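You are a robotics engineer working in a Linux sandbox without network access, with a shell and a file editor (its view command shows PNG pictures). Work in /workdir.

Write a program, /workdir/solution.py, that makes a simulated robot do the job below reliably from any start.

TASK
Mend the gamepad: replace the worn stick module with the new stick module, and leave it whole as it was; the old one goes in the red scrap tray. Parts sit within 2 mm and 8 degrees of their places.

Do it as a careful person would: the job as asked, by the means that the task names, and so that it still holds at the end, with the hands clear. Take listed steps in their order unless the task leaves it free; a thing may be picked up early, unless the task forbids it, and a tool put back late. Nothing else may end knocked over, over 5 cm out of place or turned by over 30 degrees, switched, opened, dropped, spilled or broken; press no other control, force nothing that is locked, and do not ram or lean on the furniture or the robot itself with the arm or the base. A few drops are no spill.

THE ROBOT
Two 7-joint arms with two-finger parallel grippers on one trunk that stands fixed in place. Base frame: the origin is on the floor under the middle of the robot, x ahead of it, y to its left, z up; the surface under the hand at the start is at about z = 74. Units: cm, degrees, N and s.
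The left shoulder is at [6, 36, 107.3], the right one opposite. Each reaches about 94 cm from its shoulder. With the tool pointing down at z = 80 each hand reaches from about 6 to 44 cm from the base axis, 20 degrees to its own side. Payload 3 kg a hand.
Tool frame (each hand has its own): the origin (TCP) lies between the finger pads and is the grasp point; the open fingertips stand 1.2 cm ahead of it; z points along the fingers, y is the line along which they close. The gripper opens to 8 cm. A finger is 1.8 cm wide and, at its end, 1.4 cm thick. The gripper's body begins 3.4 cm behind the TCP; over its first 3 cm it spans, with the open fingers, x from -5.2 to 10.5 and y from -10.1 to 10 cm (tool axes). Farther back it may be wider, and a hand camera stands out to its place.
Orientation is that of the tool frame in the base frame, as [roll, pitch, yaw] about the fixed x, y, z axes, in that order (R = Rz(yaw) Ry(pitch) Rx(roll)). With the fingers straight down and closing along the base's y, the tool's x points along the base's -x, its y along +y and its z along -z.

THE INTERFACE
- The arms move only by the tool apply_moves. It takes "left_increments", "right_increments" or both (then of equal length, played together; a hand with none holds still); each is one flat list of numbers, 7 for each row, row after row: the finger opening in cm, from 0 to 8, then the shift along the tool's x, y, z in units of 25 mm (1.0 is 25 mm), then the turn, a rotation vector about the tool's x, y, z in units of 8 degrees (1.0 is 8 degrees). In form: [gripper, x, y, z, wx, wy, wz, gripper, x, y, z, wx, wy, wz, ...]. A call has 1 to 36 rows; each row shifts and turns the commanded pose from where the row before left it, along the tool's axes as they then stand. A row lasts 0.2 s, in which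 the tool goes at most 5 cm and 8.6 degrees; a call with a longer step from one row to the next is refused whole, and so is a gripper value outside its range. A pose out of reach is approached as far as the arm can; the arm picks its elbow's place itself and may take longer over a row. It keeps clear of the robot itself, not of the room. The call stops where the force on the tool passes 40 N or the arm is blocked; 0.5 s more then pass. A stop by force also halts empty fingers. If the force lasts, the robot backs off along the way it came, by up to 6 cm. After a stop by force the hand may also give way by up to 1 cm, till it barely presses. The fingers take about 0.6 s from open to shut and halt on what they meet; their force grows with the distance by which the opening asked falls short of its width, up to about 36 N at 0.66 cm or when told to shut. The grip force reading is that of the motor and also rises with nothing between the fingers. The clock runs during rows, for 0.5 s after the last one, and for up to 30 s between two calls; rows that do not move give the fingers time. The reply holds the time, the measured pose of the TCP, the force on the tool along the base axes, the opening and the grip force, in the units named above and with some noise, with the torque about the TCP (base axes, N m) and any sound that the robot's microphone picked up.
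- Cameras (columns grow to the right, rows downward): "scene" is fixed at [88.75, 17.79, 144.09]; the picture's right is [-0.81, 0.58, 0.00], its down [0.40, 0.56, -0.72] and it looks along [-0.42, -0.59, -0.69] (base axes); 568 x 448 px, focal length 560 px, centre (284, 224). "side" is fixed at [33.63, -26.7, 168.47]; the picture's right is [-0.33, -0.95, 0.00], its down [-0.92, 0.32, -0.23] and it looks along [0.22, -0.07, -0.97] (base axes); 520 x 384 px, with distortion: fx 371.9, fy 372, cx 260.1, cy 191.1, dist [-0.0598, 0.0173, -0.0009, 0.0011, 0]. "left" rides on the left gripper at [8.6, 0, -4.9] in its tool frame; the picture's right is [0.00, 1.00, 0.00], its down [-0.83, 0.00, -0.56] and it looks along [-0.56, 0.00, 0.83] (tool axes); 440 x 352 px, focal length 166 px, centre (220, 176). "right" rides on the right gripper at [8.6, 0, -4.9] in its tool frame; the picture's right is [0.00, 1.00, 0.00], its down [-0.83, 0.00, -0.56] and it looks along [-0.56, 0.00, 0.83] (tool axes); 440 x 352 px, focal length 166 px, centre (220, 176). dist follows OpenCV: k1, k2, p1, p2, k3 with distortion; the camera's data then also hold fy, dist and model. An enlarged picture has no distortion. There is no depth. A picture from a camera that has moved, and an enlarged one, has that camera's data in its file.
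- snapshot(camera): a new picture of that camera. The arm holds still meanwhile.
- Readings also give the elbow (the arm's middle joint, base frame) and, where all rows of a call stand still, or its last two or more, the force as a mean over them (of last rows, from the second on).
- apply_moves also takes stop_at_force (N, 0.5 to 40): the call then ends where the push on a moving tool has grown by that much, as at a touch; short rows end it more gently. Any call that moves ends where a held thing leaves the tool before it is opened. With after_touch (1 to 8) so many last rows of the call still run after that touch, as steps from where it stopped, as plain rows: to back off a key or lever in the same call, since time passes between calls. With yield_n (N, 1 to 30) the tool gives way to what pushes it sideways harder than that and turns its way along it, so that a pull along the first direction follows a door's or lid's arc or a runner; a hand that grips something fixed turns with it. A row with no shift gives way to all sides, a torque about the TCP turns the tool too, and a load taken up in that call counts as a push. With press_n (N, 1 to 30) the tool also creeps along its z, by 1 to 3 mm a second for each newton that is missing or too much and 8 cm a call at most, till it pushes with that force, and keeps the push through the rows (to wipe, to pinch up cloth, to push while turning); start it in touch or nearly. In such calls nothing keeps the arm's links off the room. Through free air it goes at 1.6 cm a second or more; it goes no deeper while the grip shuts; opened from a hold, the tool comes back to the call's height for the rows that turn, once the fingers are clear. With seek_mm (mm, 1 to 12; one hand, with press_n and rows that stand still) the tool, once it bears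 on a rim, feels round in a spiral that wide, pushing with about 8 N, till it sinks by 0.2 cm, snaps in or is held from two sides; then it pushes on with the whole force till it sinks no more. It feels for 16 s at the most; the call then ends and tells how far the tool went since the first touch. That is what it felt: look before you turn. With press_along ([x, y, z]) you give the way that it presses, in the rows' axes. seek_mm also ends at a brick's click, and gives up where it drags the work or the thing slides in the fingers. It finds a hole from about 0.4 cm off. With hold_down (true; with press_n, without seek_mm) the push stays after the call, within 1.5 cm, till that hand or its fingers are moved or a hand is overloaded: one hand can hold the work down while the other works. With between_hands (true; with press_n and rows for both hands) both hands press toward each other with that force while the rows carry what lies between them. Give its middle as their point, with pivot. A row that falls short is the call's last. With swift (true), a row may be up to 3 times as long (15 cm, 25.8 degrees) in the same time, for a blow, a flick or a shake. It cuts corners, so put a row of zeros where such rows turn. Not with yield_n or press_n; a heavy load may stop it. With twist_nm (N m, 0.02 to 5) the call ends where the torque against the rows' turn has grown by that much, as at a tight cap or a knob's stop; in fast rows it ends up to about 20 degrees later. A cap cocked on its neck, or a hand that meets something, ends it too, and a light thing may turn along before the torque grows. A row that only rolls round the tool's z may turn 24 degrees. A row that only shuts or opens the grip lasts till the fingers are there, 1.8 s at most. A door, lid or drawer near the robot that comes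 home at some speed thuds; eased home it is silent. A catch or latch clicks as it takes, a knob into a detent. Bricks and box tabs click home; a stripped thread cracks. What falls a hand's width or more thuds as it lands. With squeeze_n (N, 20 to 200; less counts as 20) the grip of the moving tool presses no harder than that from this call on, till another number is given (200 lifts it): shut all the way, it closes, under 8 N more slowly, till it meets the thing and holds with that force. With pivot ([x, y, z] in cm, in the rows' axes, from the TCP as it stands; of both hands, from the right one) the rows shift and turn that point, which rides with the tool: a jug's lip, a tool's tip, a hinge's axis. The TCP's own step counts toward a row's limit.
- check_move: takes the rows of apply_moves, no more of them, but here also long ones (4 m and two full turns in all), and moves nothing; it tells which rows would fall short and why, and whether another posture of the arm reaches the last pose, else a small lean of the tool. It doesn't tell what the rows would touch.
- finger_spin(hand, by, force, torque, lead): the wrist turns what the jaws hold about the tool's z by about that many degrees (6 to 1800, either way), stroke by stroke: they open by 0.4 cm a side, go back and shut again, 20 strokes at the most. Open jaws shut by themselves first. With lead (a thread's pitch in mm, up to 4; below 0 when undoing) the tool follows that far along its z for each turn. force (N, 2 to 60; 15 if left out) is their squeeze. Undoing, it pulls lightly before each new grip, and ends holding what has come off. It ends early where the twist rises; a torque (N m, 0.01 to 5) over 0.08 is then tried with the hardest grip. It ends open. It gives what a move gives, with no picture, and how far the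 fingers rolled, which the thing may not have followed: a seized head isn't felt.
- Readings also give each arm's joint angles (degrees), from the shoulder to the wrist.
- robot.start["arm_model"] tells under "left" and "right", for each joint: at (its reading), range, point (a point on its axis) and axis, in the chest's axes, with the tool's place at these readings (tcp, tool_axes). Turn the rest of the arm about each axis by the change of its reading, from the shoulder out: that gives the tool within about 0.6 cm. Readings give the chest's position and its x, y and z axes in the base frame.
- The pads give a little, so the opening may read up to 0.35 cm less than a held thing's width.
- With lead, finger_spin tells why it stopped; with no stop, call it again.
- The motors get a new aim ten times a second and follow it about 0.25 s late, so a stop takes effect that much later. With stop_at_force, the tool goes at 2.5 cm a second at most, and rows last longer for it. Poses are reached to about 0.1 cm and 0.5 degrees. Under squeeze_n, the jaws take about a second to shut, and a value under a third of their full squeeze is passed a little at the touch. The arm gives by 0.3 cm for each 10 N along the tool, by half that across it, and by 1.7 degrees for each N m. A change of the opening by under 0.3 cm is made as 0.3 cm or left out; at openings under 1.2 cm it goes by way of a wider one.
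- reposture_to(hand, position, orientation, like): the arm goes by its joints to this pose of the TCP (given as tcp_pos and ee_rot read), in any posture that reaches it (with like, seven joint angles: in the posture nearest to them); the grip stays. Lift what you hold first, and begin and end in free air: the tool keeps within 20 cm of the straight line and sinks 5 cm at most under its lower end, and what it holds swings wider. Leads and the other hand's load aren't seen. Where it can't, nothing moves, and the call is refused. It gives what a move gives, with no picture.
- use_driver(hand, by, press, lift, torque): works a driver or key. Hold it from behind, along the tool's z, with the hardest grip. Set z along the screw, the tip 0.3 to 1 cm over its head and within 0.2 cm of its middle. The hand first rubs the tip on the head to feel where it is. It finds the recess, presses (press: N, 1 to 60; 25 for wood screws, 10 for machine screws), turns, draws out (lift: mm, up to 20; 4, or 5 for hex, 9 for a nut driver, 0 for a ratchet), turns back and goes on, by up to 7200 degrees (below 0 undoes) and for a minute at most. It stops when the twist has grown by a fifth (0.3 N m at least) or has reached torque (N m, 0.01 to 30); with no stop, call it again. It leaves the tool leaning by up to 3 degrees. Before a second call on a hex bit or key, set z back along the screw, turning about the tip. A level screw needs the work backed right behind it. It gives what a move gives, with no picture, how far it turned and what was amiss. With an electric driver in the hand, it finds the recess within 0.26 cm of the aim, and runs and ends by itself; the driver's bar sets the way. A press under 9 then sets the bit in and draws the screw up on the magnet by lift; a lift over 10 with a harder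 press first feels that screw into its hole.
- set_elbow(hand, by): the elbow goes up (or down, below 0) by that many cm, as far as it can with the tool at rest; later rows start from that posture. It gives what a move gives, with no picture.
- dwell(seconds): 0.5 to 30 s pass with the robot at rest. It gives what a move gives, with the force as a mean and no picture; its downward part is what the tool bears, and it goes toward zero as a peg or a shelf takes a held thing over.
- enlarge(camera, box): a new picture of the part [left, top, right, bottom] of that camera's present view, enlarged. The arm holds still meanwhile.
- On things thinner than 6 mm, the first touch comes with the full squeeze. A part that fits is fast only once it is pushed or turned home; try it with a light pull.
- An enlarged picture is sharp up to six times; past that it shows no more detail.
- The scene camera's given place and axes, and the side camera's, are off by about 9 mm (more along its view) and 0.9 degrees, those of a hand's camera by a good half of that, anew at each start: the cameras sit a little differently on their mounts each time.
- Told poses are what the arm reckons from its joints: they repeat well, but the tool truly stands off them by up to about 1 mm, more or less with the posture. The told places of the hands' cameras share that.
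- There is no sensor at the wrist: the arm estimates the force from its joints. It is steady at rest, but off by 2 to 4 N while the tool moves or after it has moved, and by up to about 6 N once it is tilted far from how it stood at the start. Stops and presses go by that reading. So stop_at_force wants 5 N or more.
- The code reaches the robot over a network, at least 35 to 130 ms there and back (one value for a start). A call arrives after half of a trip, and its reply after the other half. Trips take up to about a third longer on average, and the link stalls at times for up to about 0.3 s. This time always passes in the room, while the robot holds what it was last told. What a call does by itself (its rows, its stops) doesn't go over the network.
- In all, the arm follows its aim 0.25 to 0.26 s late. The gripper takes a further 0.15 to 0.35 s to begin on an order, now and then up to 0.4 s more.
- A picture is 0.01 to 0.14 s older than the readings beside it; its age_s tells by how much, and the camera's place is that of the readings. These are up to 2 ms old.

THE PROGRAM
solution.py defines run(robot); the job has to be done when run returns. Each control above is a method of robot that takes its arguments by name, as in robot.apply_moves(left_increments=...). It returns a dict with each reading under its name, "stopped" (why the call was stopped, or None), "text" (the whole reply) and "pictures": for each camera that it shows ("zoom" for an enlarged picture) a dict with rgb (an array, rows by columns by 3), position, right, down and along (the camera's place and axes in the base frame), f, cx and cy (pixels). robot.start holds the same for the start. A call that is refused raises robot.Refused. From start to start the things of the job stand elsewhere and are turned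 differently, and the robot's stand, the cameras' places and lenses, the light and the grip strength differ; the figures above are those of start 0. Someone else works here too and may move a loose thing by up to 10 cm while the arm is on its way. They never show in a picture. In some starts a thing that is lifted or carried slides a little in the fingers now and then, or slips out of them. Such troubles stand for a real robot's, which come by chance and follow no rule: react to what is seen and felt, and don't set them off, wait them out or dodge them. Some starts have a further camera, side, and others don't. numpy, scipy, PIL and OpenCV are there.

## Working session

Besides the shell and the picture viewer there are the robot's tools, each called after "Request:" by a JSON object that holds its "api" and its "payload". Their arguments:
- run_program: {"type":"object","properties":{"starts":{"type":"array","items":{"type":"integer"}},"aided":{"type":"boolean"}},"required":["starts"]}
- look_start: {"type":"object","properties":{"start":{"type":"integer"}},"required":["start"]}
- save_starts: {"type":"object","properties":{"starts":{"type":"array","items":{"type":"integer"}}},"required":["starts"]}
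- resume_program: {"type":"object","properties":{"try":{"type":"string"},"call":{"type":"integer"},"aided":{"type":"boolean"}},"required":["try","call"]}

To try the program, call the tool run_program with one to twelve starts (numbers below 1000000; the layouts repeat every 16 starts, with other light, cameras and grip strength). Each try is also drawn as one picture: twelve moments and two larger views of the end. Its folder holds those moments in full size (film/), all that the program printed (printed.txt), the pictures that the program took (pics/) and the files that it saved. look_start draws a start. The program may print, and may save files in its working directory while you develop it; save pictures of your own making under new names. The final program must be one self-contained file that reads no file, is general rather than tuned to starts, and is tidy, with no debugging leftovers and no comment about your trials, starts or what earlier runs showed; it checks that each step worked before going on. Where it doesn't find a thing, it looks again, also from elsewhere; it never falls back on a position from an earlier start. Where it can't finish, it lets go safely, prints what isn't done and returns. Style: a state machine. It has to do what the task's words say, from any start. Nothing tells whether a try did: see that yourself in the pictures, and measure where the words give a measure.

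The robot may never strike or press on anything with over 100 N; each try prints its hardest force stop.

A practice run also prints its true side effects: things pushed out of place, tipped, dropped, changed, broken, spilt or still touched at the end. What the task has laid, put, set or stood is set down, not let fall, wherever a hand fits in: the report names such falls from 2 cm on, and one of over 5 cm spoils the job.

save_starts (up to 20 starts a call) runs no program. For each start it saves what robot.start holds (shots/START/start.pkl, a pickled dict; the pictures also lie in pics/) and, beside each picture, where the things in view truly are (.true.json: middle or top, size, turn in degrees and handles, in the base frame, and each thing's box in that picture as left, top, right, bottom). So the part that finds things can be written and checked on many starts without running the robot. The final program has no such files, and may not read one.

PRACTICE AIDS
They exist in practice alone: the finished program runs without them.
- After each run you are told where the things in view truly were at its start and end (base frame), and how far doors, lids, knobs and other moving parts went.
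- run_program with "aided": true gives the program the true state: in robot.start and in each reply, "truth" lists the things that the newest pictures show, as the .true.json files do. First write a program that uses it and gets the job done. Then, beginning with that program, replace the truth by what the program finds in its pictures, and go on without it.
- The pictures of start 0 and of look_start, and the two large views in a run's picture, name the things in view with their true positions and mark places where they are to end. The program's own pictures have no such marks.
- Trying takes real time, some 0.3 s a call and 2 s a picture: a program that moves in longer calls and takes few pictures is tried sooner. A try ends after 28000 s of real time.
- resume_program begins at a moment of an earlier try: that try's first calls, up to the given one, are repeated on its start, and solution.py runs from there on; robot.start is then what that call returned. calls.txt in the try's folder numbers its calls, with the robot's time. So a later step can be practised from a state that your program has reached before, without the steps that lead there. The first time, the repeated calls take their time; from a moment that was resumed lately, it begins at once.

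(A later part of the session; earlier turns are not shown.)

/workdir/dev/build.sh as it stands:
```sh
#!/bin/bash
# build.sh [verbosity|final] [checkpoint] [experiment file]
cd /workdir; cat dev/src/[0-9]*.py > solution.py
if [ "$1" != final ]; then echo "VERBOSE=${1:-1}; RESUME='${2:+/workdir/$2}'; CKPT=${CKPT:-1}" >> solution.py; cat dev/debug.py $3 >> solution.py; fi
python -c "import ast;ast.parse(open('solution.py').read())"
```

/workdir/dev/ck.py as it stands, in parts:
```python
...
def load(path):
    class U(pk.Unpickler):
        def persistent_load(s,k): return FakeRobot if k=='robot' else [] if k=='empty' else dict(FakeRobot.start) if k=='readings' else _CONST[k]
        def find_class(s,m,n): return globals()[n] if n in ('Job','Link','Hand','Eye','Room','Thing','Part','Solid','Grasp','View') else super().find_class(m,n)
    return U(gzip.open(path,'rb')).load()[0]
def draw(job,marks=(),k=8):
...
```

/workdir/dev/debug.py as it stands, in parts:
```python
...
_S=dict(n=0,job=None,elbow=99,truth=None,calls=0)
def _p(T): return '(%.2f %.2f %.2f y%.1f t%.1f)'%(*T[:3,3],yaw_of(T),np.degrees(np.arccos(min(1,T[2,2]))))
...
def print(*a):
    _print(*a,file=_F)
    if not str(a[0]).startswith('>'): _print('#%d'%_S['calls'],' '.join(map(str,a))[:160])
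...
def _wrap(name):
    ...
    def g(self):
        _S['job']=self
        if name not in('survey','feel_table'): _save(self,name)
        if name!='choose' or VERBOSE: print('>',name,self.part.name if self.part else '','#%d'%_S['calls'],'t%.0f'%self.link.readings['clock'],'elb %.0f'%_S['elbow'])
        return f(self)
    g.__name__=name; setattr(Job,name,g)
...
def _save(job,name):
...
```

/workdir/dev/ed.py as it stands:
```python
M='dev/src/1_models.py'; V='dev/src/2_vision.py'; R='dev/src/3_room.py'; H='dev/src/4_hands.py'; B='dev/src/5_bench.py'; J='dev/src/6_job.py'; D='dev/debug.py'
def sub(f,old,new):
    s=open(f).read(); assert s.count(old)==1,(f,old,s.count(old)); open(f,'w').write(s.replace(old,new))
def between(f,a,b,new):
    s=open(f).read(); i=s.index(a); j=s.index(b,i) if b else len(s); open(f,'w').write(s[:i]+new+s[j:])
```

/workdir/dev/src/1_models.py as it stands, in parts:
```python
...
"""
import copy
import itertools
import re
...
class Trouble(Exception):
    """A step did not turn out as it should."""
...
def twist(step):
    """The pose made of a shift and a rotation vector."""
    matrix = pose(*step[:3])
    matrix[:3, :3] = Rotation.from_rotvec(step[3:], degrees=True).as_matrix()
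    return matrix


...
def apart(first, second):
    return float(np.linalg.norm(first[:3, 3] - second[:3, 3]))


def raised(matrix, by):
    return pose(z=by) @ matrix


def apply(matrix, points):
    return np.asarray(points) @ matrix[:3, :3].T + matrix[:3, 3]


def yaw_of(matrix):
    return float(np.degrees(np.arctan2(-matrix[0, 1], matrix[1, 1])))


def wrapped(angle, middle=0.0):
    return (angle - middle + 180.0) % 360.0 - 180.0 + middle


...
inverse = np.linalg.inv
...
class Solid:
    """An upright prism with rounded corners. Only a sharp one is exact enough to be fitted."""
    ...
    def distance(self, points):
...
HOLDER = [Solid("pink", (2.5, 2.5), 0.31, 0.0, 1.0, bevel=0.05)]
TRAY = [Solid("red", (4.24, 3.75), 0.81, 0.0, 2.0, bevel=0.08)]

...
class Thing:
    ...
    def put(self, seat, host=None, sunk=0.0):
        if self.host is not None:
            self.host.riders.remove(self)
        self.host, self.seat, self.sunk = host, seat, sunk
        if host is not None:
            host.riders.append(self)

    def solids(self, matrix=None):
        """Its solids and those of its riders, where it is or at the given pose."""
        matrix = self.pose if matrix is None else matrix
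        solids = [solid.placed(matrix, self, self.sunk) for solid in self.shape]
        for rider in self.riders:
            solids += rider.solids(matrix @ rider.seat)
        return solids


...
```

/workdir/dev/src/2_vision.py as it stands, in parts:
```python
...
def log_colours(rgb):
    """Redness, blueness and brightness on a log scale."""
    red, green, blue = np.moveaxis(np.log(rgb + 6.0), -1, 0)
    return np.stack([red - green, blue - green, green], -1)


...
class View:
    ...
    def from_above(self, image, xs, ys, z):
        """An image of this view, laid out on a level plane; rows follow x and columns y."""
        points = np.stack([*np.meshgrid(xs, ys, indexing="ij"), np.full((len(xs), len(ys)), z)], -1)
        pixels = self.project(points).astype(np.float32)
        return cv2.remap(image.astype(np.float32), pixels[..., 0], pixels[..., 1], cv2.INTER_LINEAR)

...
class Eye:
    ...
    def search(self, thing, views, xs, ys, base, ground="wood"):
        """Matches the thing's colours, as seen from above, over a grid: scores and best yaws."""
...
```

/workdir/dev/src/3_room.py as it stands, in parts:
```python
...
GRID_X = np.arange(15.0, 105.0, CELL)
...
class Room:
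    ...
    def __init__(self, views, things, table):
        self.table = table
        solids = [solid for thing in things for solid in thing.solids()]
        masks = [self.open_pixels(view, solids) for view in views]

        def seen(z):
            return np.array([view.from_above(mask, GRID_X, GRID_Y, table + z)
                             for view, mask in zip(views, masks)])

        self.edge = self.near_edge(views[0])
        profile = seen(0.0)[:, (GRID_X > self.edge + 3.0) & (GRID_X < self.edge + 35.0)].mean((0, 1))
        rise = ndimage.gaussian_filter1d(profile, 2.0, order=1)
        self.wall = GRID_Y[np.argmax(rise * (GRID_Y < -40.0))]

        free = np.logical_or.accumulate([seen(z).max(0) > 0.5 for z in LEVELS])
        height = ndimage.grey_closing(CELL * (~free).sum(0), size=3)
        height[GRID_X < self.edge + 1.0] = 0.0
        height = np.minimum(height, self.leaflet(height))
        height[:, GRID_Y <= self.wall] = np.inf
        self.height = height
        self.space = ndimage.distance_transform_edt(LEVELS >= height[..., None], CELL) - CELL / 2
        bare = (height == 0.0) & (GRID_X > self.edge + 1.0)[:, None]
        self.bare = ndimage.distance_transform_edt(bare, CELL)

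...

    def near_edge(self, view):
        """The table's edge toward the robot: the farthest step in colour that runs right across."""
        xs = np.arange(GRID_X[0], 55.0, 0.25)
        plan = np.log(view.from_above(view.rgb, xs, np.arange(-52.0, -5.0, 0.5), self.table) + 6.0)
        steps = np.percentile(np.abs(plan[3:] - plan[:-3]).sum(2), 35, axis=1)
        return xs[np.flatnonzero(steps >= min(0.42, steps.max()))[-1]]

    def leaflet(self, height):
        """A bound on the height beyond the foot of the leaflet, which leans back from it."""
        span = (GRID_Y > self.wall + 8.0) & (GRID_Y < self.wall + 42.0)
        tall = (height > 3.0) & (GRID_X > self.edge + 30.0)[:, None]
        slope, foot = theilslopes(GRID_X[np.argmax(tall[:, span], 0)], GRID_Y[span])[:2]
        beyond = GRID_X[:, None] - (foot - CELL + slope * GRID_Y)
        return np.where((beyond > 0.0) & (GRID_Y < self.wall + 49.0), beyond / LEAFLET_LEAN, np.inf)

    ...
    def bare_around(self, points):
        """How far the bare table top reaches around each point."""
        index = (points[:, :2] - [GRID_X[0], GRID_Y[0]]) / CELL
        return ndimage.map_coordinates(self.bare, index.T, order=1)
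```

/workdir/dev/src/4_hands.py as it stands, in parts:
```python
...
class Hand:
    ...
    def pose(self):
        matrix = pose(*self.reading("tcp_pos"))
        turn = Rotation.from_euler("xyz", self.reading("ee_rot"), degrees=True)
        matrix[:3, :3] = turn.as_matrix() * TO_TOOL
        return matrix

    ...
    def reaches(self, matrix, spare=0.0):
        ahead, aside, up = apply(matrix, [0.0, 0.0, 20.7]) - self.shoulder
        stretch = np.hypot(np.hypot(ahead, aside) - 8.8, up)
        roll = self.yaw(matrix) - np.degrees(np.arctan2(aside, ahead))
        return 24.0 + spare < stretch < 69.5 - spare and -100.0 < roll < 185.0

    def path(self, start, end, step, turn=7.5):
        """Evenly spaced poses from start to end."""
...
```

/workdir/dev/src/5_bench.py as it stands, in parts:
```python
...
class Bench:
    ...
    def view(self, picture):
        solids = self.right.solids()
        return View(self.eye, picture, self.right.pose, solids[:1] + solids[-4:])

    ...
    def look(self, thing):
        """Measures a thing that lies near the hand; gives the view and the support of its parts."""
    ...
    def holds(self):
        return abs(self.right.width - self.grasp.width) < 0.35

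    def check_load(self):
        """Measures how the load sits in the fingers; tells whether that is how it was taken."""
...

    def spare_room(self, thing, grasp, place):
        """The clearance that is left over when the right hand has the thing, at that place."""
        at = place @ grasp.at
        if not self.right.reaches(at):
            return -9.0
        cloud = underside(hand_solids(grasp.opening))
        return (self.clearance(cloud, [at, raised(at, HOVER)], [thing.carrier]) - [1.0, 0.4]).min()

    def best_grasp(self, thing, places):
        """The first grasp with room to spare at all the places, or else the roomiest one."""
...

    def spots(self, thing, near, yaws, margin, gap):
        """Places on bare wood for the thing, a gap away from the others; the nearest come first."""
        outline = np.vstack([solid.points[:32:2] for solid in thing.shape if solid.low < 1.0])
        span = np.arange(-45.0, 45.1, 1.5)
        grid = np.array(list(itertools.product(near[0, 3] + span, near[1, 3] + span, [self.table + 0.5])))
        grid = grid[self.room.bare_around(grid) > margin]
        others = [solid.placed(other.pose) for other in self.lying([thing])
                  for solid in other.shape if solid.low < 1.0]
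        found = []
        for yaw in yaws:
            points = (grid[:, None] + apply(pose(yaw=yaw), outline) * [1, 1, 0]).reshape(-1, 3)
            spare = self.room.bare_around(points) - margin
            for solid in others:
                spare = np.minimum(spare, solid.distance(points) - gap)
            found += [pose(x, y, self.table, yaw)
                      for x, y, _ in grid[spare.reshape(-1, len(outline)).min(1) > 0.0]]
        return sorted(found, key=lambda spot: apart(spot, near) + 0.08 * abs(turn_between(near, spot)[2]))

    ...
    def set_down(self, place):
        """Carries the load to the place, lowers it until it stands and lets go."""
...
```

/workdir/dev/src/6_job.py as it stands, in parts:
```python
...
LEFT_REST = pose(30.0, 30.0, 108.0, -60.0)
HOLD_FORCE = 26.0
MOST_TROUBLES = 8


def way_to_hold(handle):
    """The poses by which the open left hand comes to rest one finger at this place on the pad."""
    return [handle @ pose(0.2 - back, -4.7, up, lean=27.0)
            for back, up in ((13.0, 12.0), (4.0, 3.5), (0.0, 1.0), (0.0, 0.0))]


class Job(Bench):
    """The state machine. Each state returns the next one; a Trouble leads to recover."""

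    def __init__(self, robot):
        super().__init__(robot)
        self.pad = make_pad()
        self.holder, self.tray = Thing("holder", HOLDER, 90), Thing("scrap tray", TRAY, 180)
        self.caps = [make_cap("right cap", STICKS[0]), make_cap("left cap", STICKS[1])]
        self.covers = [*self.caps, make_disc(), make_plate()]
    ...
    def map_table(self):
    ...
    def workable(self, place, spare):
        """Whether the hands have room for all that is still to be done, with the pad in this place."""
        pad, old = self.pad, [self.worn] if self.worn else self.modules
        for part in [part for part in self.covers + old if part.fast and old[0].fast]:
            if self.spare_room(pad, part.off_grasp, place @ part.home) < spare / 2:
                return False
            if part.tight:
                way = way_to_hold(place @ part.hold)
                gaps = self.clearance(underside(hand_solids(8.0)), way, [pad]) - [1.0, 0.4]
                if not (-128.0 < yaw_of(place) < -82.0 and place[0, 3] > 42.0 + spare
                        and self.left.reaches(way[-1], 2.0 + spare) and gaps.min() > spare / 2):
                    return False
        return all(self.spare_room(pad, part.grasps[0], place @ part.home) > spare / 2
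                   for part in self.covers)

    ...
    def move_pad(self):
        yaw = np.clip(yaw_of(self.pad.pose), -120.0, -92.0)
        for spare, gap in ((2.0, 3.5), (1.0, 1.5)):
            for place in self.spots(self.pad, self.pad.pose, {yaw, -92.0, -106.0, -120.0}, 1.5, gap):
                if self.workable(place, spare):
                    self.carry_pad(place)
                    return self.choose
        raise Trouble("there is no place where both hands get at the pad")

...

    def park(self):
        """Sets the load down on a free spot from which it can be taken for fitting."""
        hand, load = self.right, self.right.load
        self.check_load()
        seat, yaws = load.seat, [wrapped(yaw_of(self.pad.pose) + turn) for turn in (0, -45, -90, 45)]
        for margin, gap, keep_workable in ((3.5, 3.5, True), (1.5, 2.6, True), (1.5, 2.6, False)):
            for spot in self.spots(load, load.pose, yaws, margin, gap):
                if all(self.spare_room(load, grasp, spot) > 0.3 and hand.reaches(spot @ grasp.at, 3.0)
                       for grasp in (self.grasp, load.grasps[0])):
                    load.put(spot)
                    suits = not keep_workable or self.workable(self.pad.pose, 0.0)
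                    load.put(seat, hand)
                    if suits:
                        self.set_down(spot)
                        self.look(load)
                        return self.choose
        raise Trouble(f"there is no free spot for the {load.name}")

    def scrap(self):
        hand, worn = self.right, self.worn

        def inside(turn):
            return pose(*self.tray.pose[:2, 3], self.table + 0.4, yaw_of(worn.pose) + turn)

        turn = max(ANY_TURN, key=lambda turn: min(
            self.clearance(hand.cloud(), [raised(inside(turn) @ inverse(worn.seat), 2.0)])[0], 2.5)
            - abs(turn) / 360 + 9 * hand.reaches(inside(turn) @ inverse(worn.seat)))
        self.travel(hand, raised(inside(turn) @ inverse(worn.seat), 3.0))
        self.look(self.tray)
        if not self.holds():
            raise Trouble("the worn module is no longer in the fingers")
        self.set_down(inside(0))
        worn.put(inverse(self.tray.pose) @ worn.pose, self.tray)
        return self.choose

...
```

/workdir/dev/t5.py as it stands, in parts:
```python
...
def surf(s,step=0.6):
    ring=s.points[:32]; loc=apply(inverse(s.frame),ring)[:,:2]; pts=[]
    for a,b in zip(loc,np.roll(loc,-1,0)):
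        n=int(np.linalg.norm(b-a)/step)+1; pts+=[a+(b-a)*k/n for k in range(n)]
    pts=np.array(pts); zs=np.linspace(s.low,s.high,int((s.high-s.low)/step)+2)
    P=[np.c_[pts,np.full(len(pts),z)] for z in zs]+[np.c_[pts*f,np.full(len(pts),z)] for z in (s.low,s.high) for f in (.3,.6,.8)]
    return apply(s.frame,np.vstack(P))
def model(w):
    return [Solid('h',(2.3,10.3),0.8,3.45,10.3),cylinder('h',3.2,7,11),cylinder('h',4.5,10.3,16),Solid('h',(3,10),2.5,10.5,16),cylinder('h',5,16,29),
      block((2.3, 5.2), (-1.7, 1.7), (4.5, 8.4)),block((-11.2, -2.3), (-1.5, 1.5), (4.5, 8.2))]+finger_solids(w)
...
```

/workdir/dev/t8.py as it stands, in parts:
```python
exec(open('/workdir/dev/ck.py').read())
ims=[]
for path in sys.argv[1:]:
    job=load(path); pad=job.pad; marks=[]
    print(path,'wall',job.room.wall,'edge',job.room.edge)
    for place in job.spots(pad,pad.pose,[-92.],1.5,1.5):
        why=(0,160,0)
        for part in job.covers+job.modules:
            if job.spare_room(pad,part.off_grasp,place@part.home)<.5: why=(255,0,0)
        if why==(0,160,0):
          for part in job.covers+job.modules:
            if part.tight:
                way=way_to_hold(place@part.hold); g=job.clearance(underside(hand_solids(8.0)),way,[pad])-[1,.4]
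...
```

```bash
cd /workdir && python - <<'E'
exec(open('dev/ed.py').read())
sub(M,'TRAY = [Solid("red", (4.24, 3.75), 0.81, 0.0, 2.0, bevel=0.08)]','TRAY = [Solid("red", (4.15, 3.65), 0.85, 0.0, 2.0, bevel=0.05)]')
E
cat > dev/t9.py <<'E'
exec(open('/workdir/dev/ck.py').read())
import re
ims=[]
for d in sorted(glob.glob(sys.argv[1])+glob.glob(sys.argv[2]),key=lambda s:int(s.split('start')[1])):
    n=int(re.search(r'> calibrate +#(\d+)',open(d+'/log.txt').read()).group(1))
    job=load(d+'/ck_%03d.pkl'%n); v=job.survey_views[0]; e=job.room.edge
    xs,ys=np.arange(15,55,.25),np.arange(-52,-5,.5)
    plan=np.log(v.from_above(v.rgb,xs,ys,job.table)+6)
    st=np.abs(plan[3:]-plan[:-3]).sum(2)
    across=np.percentile(ndimage.maximum_filter1d(st,3,axis=0),35,axis=1)
    c=log_colours(v.from_above(v.rgb,xs,np.arange(-51.0,-46.0,0.5),job.table)).mean(1)
    k=8; cs=np.array([np.abs(c[i+3:i+3+k].mean(0)-c[max(i-k,0):i+1].mean(0)).sum() for i in range(len(across))])
    pk_=[i for i in range(1,len(across)-1) if across[i]>=across[max(0,i-4):i+5].max() and across[i]>0.22]
    pk_=[i for j,i in enumerate(pk_) if j==0 or i-pk_[j-1]>3]
    print(d[5:],e,' '.join('%.1f:%.2f/%.2f'%(xs[i],across[i],cs[i]) for i in pk_))
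    im=np.clip(v.from_above(v.rgb,np.arange(15,60,.25),np.arange(-62,0,.25),job.table),0,255).astype('u1')[::-1,::-1,::-1]
    ims.append(im)
cv2.imwrite('dev/v.png',np.vstack([np.hstack(ims[i:i+4]) for i in range(0,16,4)]))
E
python dev/t9.py 'runs/038*' 'runs/039*'
```

```text
038_start1 32.75 15.2:1.65/0.29 17.8:1.31/0.45 32.2:1.28/0.45 41.0:0.24/0.16 50.0:0.24/0.10
038_start2 27.75 15.2:1.73/0.28 17.5:1.57/0.44 27.0:1.54/0.47 36.0:0.25/0.17 45.8:0.23/0.15 52.2:0.22/0.10
038_start3 38.0 16.0:2.25/0.37 18.0:2.20/0.49 37.8:0.87/0.49 47.0:0.25/0.15
038_start4 23.5 15.8:1.99/0.20 18.5:1.68/0.21 22.8:1.64/0.63 31.5:0.26/0.18 34.2:0.22/0.15 40.0:0.24/0.10 47.2:0.31/0.12
038_start5 38.5 16.5:1.94/0.25 18.2:1.13/0.34 38.0:1.06/0.46 46.5:0.25/0.13
038_start6 23.0 15.2:2.02/0.17 17.5:1.69/0.41 22.5:2.03/0.69 31.2:0.25/0.20 34.2:0.22/0.18 39.5:0.23/0.02 45.5:0.23/0.08 49.0:0.29/0.10
039_start6 23.0 15.2:2.07/0.15 17.5:1.72/0.43 22.5:2.06/0.69 31.2:0.25/0.20 34.2:0.22/0.18 40.2:0.23/0.11 45.5:0.24/0.08 49.0:0.30/0.11
039_start7 33.0 15.8:2.17/0.27 17.8:1.75/0.39 32.5:1.97/0.52 41.5:0.25/0.14 47.8:0.22/0.15 50.0:0.26/0.08
039_start8 38.0 15.5:1.68/0.33 17.8:2.05/0.48 37.8:0.54/0.39 46.5:0.23/0.17
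039_start9 24.25 16.8:2.01/0.22 18.5:1.58/0.54 23.8:2.38/0.63 32.5:0.24/0.11 39.2:0.23/0.13 41.5:0.23/0.08 48.8:0.23/0.22 53.8:0.35/0.88
039_start10 43.0 16.0:1.78/0.31 17.8:1.38/0.39 42.5:0.93/0.82 51.5:0.22/0.16
039_start11 33.75 16.5:1.69/0.33 18.5:1.55/0.41 33.2:0.79/0.39 42.0:0.25/0.15 50.8:0.24/0.13
039_start12 23.5 16.2:1.87/0.23 18.0:1.52/0.33 23.0:2.30/0.82 31.5:0.24/0.18 40.2:0.23/0.09 47.8:0.24/0.11
039_start13 23.5 15.8:2.12/0.22 18.5:1.74/0.31 23.0:1.80/0.68 31.8:0.25/0.19 40.8:0.27/0.13 48.0:0.27/0.09
039_start14 33.0 15.5:1.81/0.26 18.0:1.27/0.22 32.5:1.39/0.41 41.2:0.23/0.15
039_start15 22.5 15.2:1.99/0.30 17.5:1.83/0.36 22.0:2.13/0.75 30.8:0.25/0.20 39.8:0.24/0.11 47.8:0.33/0.16
```

View /workdir/dev/v.png

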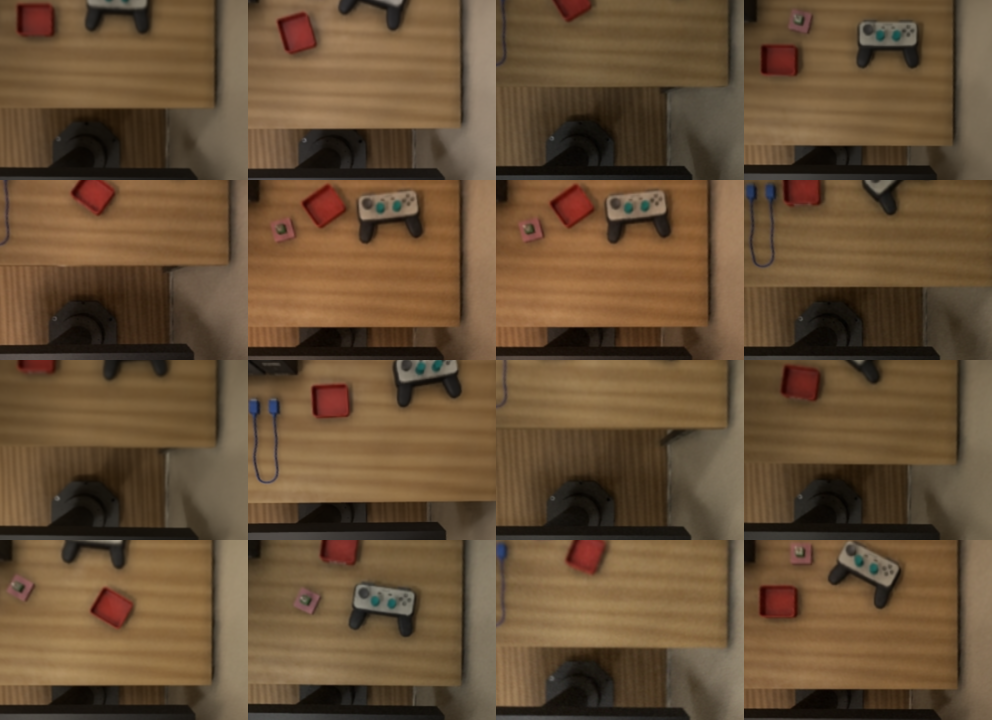

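```bash
cd /workdir && python - <<'E'
exec(open('dev/ed.py').read())
between(R,'    def near_edge(self, view):','    def leaflet(','''    def near_edge(self, view, limit):
        """The table's edge toward the robot: the farthest step in colour that runs right across.

        Unlike a seam in the wood, it has the wall's colour before it at its right end.
        """
        xs = np.arange(GRID_X[0], max(limit, GRID_X[0] + 5.0), 0.25)
        plan = view.from_above(view.rgb, xs, np.arange(-52.0, -5.0, 0.5), self.table)
        steps = np.abs(np.log(plan[3:] + 6.0) - np.log(plan[:-3] + 6.0)).sum(2)
        across = np.percentile(ndimage.maximum_filter1d(steps, 3, axis=0), 35, axis=1)
        end = log_colours(plan[:, 2:12]).mean(1)
        change = [np.abs(end[k + 3:k + 11].mean(0) - end[max(k - 8, 0):k + 1].mean(0)).sum()
                  for k in range(len(across))]
        scores = np.minimum(across, 0.55) * np.minimum(change, 0.45)
        return xs[np.flatnonzero(scores >= min(0.13, scores.max()))[-1]]

''')
sub(R,'self.edge = self.near_edge(views[0])','self.edge = self.near_edge(views[0], min(thing.pose[0, 3] for thing in things) - 8.0)')
sub(R,'''        bare = (height == 0.0) & (GRID_X > self.edge + 1.0)[:, None]
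''','''        leads = ndimage.binary_closing((seen(0.3) < 0.75).sum(0) > 1, iterations=2)
        bare = (height == 0.0) & ~leads & (GRID_X > self.edge + 1.0)[:, None]
''')
E
cat > dev/t11.py <<'E'
exec(open('/workdir/dev/ck.py').read())
import re
ims=[]
for d in sorted(sum([glob.glob(a) for a in sys.argv[1:]],[]),key=lambda s:int(s.split('start')[1])):
    n=int(re.search(r'> calibrate +#(\d+)',open(d+'/log.txt').read()).group(1))
    job=load(d+'/ck_%03d.pkl'%n); m=re.findall(r'\[ *(\S+) +(\S+) +(\S+) +(\S+) +(\S+) +(\S+) *\]\n',open(d+'/log.txt').read())
    job.eye.mount=np.array([x for x in m][5],float)
    job.map_table(); print(d[5:],job.room.edge,job.room.wall,end='; ')
    ims.append(draw(job,(),4))
while len(ims)%4: ims.append(ims[0]*0)
cv2.imwrite('dev/v.png',np.vstack([np.hstack(ims[i:i+4]) for i in range(0,len(ims),4)]))
E
python dev/t11.py 'runs/038*' 'runs/039*'
```

```text
038_start1 34.0 -53.5; 038_start2 28.5 -53.0; 038_start3 38.5 -58.5; 038_start4 23.75 -53.5; 038_start5 38.75 -59.0; 038_start6 23.75 -53.5; 039_start6 23.75 -53.5; 039_start7 34.0 -64.0; 039_start8 38.5 -54.0; 039_start9 23.75 -63.5; 039_start10 43.75 -59.0; 039_start11 33.75 -53.5; 039_start12 24.0 -53.5; 039_start13 23.75 -53.5; 039_start14 33.75 -59.0; 039_start15 23.75 -53.5; 
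```

View /workdir/dev/v.png

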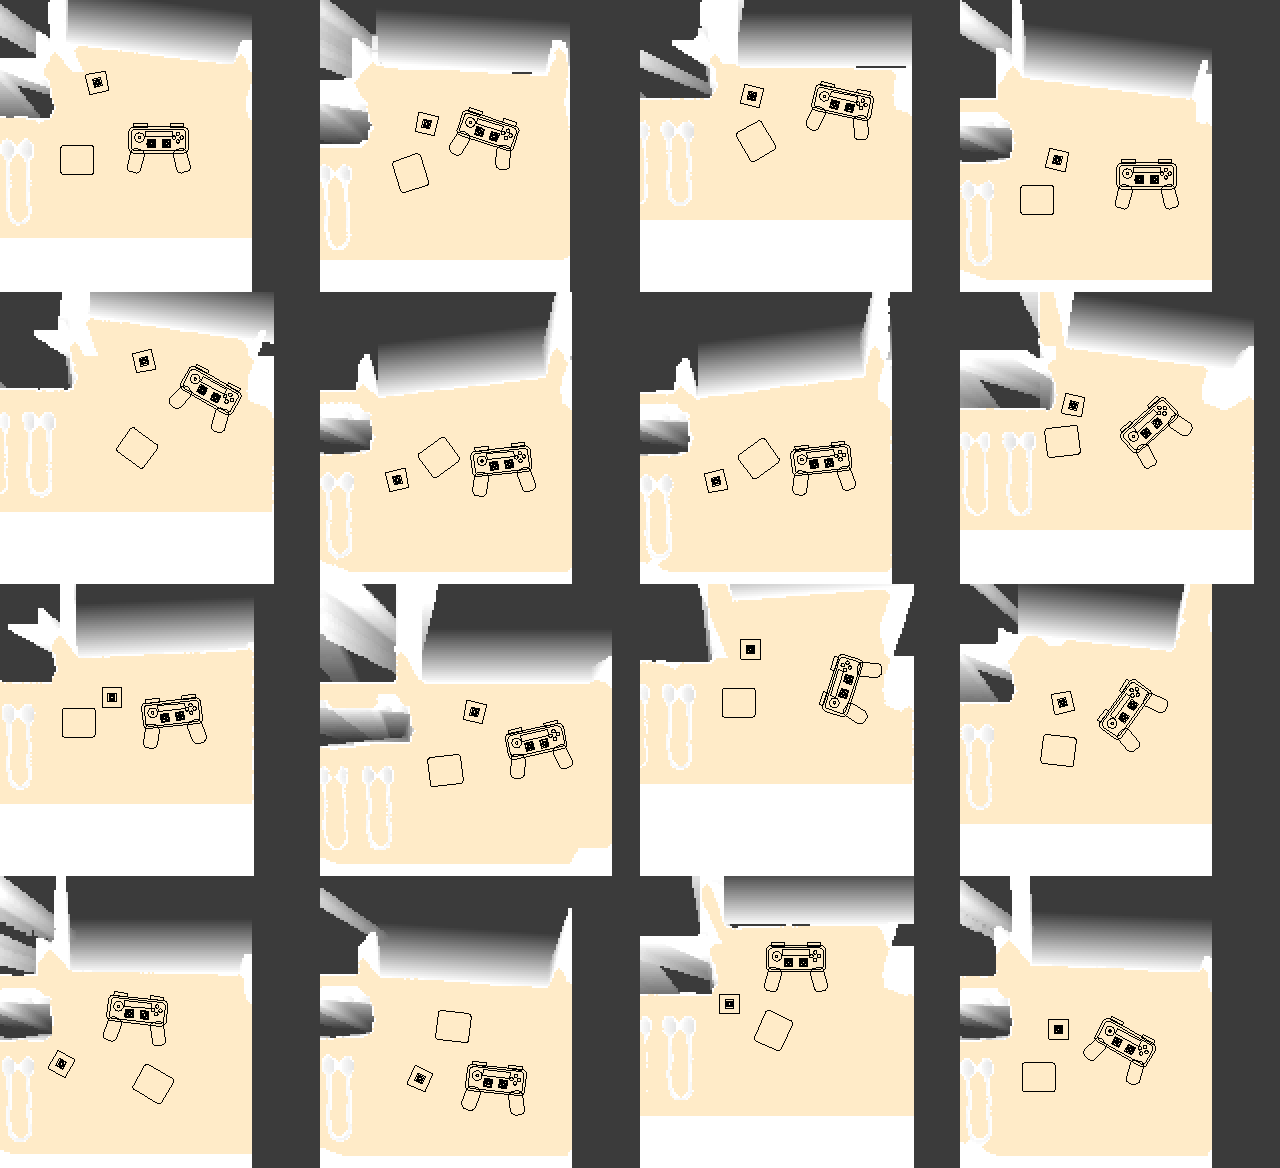

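```bash
cd /workdir && cat dev/t7.py
```

```text
import sys; sys.path.insert(0,'dev')
from t5 import *
LO=np.vstack([surf(s) for s in model(8)])
def d2(P,L,R,w):
    P=apply(inverse(R)@L,P); return min(s.distance(P).min() for s in model(w))
C={'disc42':(-4.8,.6,4.78,2.3,42,21),'capL':(-1.9,-.9,5.24,1.8,12,20),'capR':(1.9,-.9,5.24,1.8,12,20),'stickL':(-1.9,-.9,4.74,.6,40,20),'stickR':(1.9,-.9,4.74,.6,40,20),'modL20':(-1.9,-.9,3.8,1.9,0,20),'modR20':(1.9,-.9,3.8,1.9,0,20),
 'pl.5/20':(.5,0,3.85,5.4,0,20),'pl1/20':(1,0,3.85,5.4,0,20),'pl1/15':(1,0,3.8,5.4,0,15)}
AL=(-10,-5,0,5,10,20,25,30,35,40)
for hx,hy in ((-6.1,-6.1),(-5.6,-5.6),(-5.1,-5.1)):
 print(hx,hy,AL)
 for name,(u,v,z,w,a,rl) in C.items():
  print('%10s'%name,' '.join('%4.1f'%min(d2(LO,pose(hx,hy,3.5,al)@pose(.2,-4.7,0,lean=27),pose(u,v,z+h,180+a,rl),w) for h in (0,0.9)) for al in AL))
```

```bash
cd /workdir && cat > dev/t12.py <<'E'
import sys; sys.path.insert(0,'dev')
from t5 import *
LO=np.vstack([surf(s) for s in model(8)])
def d2(P,L,R,w):
    P=apply(inverse(R)@L,P); return min(s.distance(P).min() for s in model(w))
C={'disc':((-4.8,.6,4.78,2.3,42,21),(-6.1,-6.1,33)),'capL':((-1.9,-.9,5.24,1.8,12,20),(-6.1,-6.1,3)),'capR':((1.9,-.9,5.24,1.8,12,20),(-6.1,-6.1,3)),'stickL':((-1.9,-.9,4.74,.6,40,20),(-5.5,-5.5,29)),'stickR':((1.9,-.9,4.74,.6,40,20),(-5.5,-5.5,29)),'plate':((.8,0,3.8,5.4,0,20),(-5.1,-5.1,0))}
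for name,((u,v,z,w,a,rl),(hx,hy,al)) in C.items():
  print('%8s'%name,end=' ')
  for ro in (0,-5,-8,-12):
    L=pose(hx,hy,3.5,al)@twist([0,0,0,ro,0,0])@pose(.2,-4.7,0,lean=27)
    print('| %d: %.1f'%(ro,min(d2(LO,L,pose(u,v,z+h,180+a,rl),w) for h in (0,0.9))),end=' ')
    P=apply(L,LO); m=(np.abs(P[:,0])<7)&(np.abs(P[:,1])<3); print('z%.1f'%(P[m,2].min() if m.any() else 9),end=' ')
  print()
E
python dev/t12.py 2>&1 | tail -7; python dev/t8.py runs/039_start12/ck_$(grep -o "> move_pad  #[0-9]*" runs/039_start12/log.txt | head -1 | cut -d'#' -f2 | xargs printf %03d).pkl runs/039_start12/ck_$(grep -o "> move_pad  #[0-9]*" runs/039_start12/log.txt | head -1 | cut -d'#' -f2 | xargs printf %03d).pkl 2>&1 | tail -3; grep ">" runs/039_start12/log.txt | head -8
```

```text
    disc | 0: 2.2 z9.0 | -5: 2.2 z9.0 | -8: 2.2 z9.0 | -12: 2.1 z9.0 
    capL | 0: 1.9 z7.0 | -5: 1.8 z6.6 | -8: 1.8 z6.2 | -12: 1.7 z5.8 
    capR | 0: 5.3 z7.0 | -5: 5.5 z6.6 | -8: 5.3 z6.2 | -12: 4.9 z5.8 
  stickL | 0: 2.4 z7.3 | -5: 2.3 z7.1 | -8: 1.9 z7.0 | -12: 1.3 z6.8 
  stickR | 0: 3.3 z7.3 | -5: 3.1 z7.1 | -8: 3.0 z7.0 | -12: 2.9 z6.8 
   plate | 0: 2.4 z6.3 | -5: 2.5 z4.6 | -8: 2.5 z4.1 | -12: 2.6 z3.9 
    fileobj = self.myfileobj = builtins.open(filename, mode or 'rb')
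                               ~~~~~~~~~~~~~^^^^^^^^^^^^^^^^^^^^^^^^
FileNotFoundError: [Errno 2] No such file or directory: 'runs/039_start12/ck_000.pkl'
> survey  #3 t6 elb 99
> feel_table  #10 t13 elb 99
> calibrate  #17 t29 elb 16
> choose  #36 t55 elb 16
> move_pad right cap #40 t64 elb 16
> recover right cap #40 t64 elb 16
> choose right cap #42 t70 elb 16
> move_pad right cap #43 t70 elb 16
```

```bash
cd /workdir && python - <<'E'
exec(open('dev/ed.py').read())
between(J,'def way_to_hold(handle):','class Job(Bench):','''def way_to_hold(handle):
    """The poses by which the open left hand comes to rest one finger at this place on the pad."""
    finger = twist([0.0, 0.0, 0.0, -6.0, 0.0, 0.0]) @ pose(0.2, -4.7, lean=27.0)
    return [handle @ pose(-back, 0.0, up) @ finger
            for back, up in ((8.0, 14.0), (2.0, 3.5), (0.0, 1.0), (0.0, 0.0))]


''')
sub(J,'''                way = way_to_hold(place @ part.hold)
                gaps''','''                way = way_to_hold(place @ part.hold)
                way = self.left.path(LEFT_REST, way[0], 12.0, 90.0)[2:-1] + way
                gaps''')
sub(J,"for spare, gap in ((2.0, 3.5), (1.0, 1.5)):","for spare, gap in ((2.0, 3.5), (1.0, 1.5), (0.4, 0.8)):")
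between(J,'    def park(self):','    def scrap(self):','''    def park(self):
        """Sets the load down on a free spot, leaving one for the faceplate if that is still to come."""
        load, plate = self.right.load, self.covers[-1]
        self.check_load()
        with plate.supposed(self.free_spot(plate, plate.pull) if plate.fast and self.old_in() else None):
            spot = self.free_spot(load, self.grasp)
        self.set_down(spot)
        self.look(load)
        return self.choose

    def free_spot(self, part, grasp):
        """A spot where the part can be set down with this grasp, and taken again for fitting."""
        yaws = [wrapped(yaw_of(self.pad.pose) + turn) for turn in (0, -45, -90, 45, 90)]
        for margin, gap, limit, keep_workable in PARKING:
            for spot in self.spots(part, part.pose, yaws, margin, gap, limit):
                if all(self.right.reaches(spot @ way.at, 3.0) and self.spare_room(part, way, spot) > 0.3
                       for way in (grasp, part.grasps[0])):
                    with part.supposed(spot):
                        if not keep_workable or self.workable(self.pad.pose, 0.0):
                            return spot
        raise Trouble(f"there is no free spot for the {part.name}")

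''')
sub(J,"plate.fast and self.old_in()","plate.fast and not self.new.fast")
sub(J,'MOST_TROUBLES = 8\n','''MOST_TROUBLES = 8

# What a parking spot should have, best first: bare wood around it, a gap to the other things,
# a limit to its distance, and whether it stays out of the way of the work on the pad.
PARKING = ((3.5, 3.5, 21.0, True), (1.5, 2.6, 27.0, True), (1.0, 2.2, 40.0, True), (1.0, 2.2, 40.0, False))
''')
sub(M,'''    def solids(self, matrix=None):
''','''    @contextlib.contextmanager
    def supposed(self, place):
        """Lets it lie at the place, if one is given, for as long as a plan is tried out."""
        before = self.seat, self.host, self.sunk
        if place is not None:
            self.put(place)
        try:
            yield
        finally:
            self.put(*before)

    def solids(self, matrix=None):
''')
sub(M,'import copy\n','import contextlib\nimport copy\n')
sub(B,'def spots(self, thing, near, yaws, margin, gap):','def spots(self, thing, near, yaws, margin, gap, limit=40.0):')
sub(B,'''        span = np.arange(-45.0, 45.1, 1.5)
        grid = np.array(list(itertools.product(near[0, 3] + span, near[1, 3] + span, [self.table + 0.5])))
        grid = grid[self.room.bare_around(grid) > margin]
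''','''        span = np.arange(-42.0, 42.1, 1.5)
        grid = np.array([(near[0, 3] + x, near[1, 3] + y, self.table + 0.5)
                         for x in span for y in span if np.hypot(x, y) < limit])
        grid = grid[self.room.bare_around(grid) > margin]
''')
sub(B,'''    def spare_room(self, thing, grasp, place):''','''    def spare_room(self, thing, grasp, place):''')
E
cat > dev/t13.py <<'E'
# Monte Carlo of layouts: pad place and parking
exec(open('/workdir/dev/ck.py').read())
import re,time
from multiprocessing import Pool
runs=sorted(glob.glob('runs/038_start[1-5]')+glob.glob('runs/039*'),key=lambda s:int(s.split('start')[1]))
def plan(job):
    pad=job.pad; out=[]
    if not job.workable(pad.pose,0.0):
        got=[]
        job.carry_pad=lambda place: got.append((place,job.best_grasp(pad,[pad.pose,place])))
        job.move_pad(); out.append('mv%.0f'%apart(got[0][0],pad.pose)); pad.put(got[0][0])
    plate=job.covers[-1]
    for part in job.covers:
        part.fast=False
        part.put(raised(part.pose,2.0)); part.put(inverse(job.right.pose)@part.pose,job.right)
        with plate.supposed(job.free_spot(plate,plate.pull) if plate.fast else None):
            spot=job.free_spot(part,part.off_grasp)
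        part.put(spot); out.append('%.0f'%apart(spot,pad.pose))
        if not job.workable(pad.pose,0.0): out.append('!')
    return out
def one(a):
    d,seed=a; rng=np.random.default_rng(seed)
    n=int(re.search(r'> calibrate +#(\d+)',open(d+'/log.txt').read()).group(1))
    job=load(d+'/ck_%03d.pkl'%n); m=re.findall(r'\[ *(\S+) +(\S+) +(\S+) +(\S+) +(\S+) +(\S+) *\]\n',open(d+'/log.txt').read())
    job.eye.mount=np.array(m[5],float); job.map_table(); r=job.room
    if seed:
        ts=[job.pad,job.tray,job.holder]
        for t in ts: t.put(pose(0,0,job.table))
        for t,(x0,x1,y0,y1,a0,a1) in zip(ts,((24,44,11,30,-160,-20),(15,36,22,46,-90,90),(18,42,28,48,-120,-60))):
            for k in range(500):
                p=pose(r.edge+rng.uniform(x0,x1),r.wall+rng.uniform(y0,y1),job.table,rng.uniform(a0,a1))
                P=np.vstack([s.points[:32] for s in t.solids(p) if s.owner is t]); P[:,2]=job.table+.5
                if r.bare_around(P).min()>1.5 and p[0,3]<76 and all(s.distance(P).min()>2 for o in ts if o is not t for s in o.solids()): break
            t.put(p)
    im0=draw(job,(),4); t=time.process_time()
    try: out=plan(job)
    except Trouble as e: out=['FAIL',str(e)]
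    return d[5:],seed,out,time.process_time()-t,im0,draw(job,(),4)
N=int(sys.argv[1])
with Pool(os.cpu_count()) as p: res=p.map(one,[(d,s and s*100+i) for s in (range(1,N+1) if N else [0]) for i,d in enumerate(runs)])
bad=[r for r in res if 'FAIL' in r[2] or '!' in r[2]]
for r in (bad if N else res): print(r[0],r[1],' '.join(r[2]),'%.0fs'%r[3])
print(len(bad),'of',len(res))
ims=[r[5] for r in (bad if N else res)][:16]
while len(ims)%4: ims.append(ims[0]*0)
if ims: cv2.imwrite('dev/v.png',np.vstack([np.hstack(ims[i:i+4]) for i in range(0,len(ims),4)]))
E
nproc; OMP_NUM_THREADS=1 python dev/t13.py 0
```

```text
2
> move_pad  #0 t0 elb 99
> move_pad  #0 t0 elb 99
> move_pad  #0 t0 elb 99
> move_pad  #0 t0 elb 99
> move_pad  #0 t0 elb 99
> move_pad  #0 t0 elb 99
> move_pad  #0 t0 elb 99
> move_pad  #0 t0 elb 99
> move_pad  #0 t0 elb 99
038_start1 0 13 10 14 11 1s
038_start2 0 11 14 18 19 1s
038_start3 0 mv13 13 14 15 25 2s
038_start4 0 10 12 19 15 1s
038_start5 0 mv20 16 16 21 11 2s
039_start6 0 10 11 21 14 1s
039_start7 0 mv3 12 8 12 15 1s
039_start8 0 15 16 23 18 1s
039_start9 0 mv5 12 8 16 13 1s
039_start10 0 mv11 12 10 16 10 2s
039_start11 0 mv8 13 15 19 10 1s
039_start12 0 mv7 13 12 16 15 2s
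039_start13 0 13 16 21 14 1s
039_start14 0 mv23 13 15 18 10 1s
039_start15 0 mv2 8 13 12 14 1s
0 of 15
```

View /workdir/dev/v.png

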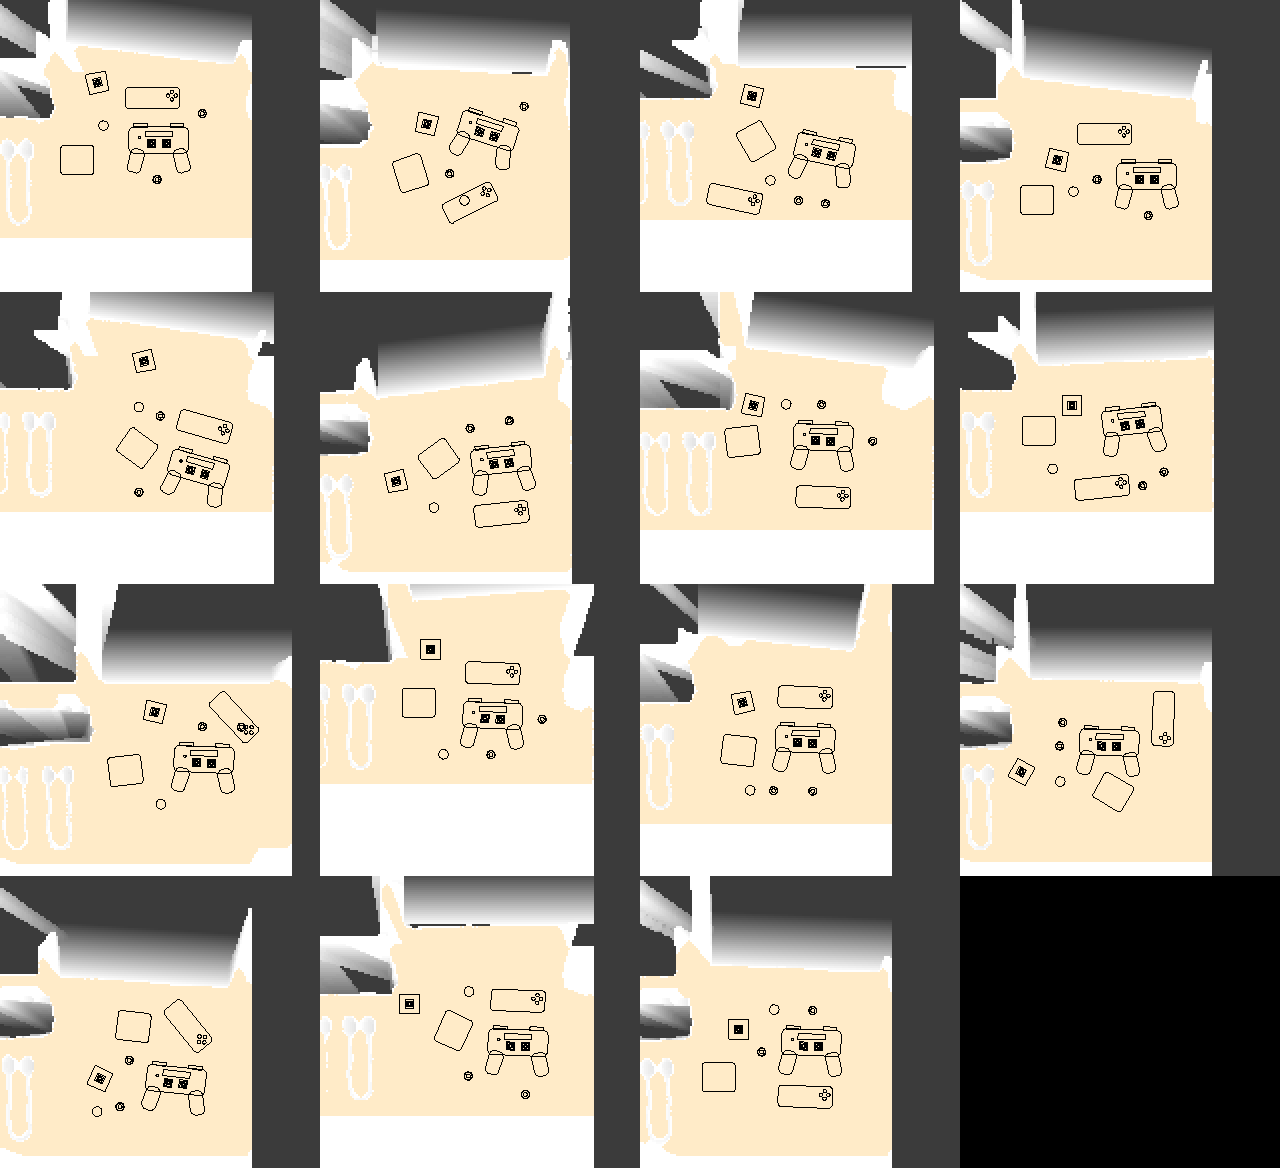

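```bash
cd /workdir && python - <<'E'
exec(open('dev/ed.py').read())
sub(B,'''        outline = np.vstack([solid.points[:32:2] for solid in thing.shape if solid.low < 1.0])
''','''        rims = [solid.points[:32:2] for solid in thing.shape if solid.low < 1.0]
        outline = np.vstack([*rims, *(rims[0][::4] * share for share in (0.2, 0.55)),
                             (rims[0] + np.roll(rims[0], 1, 0))[::4] / 2])
''')
sub(R,"(GRID_X > self.edge + 1.0)[:, None]\n        self.bare","(GRID_X > self.edge + 2.0)[:, None]\n        self.bare")
sub(D,'''        if name not in('survey','feel_table'): _save(self,name)
''','''        if name not in('survey','feel_table'): _save(self,name)
        if name=='recover' and self.right.load and not self.holds() and _S['truth']: print('LOST',self.right.load.name,_p(self.right.load.pose),'pad',_p(self.pad.pose))
''')
E
OMP_NUM_THREADS=1 python dev/t13.py 4 | grep -v "^>"; dev/build.sh 1
```

```text
0 of 60
```

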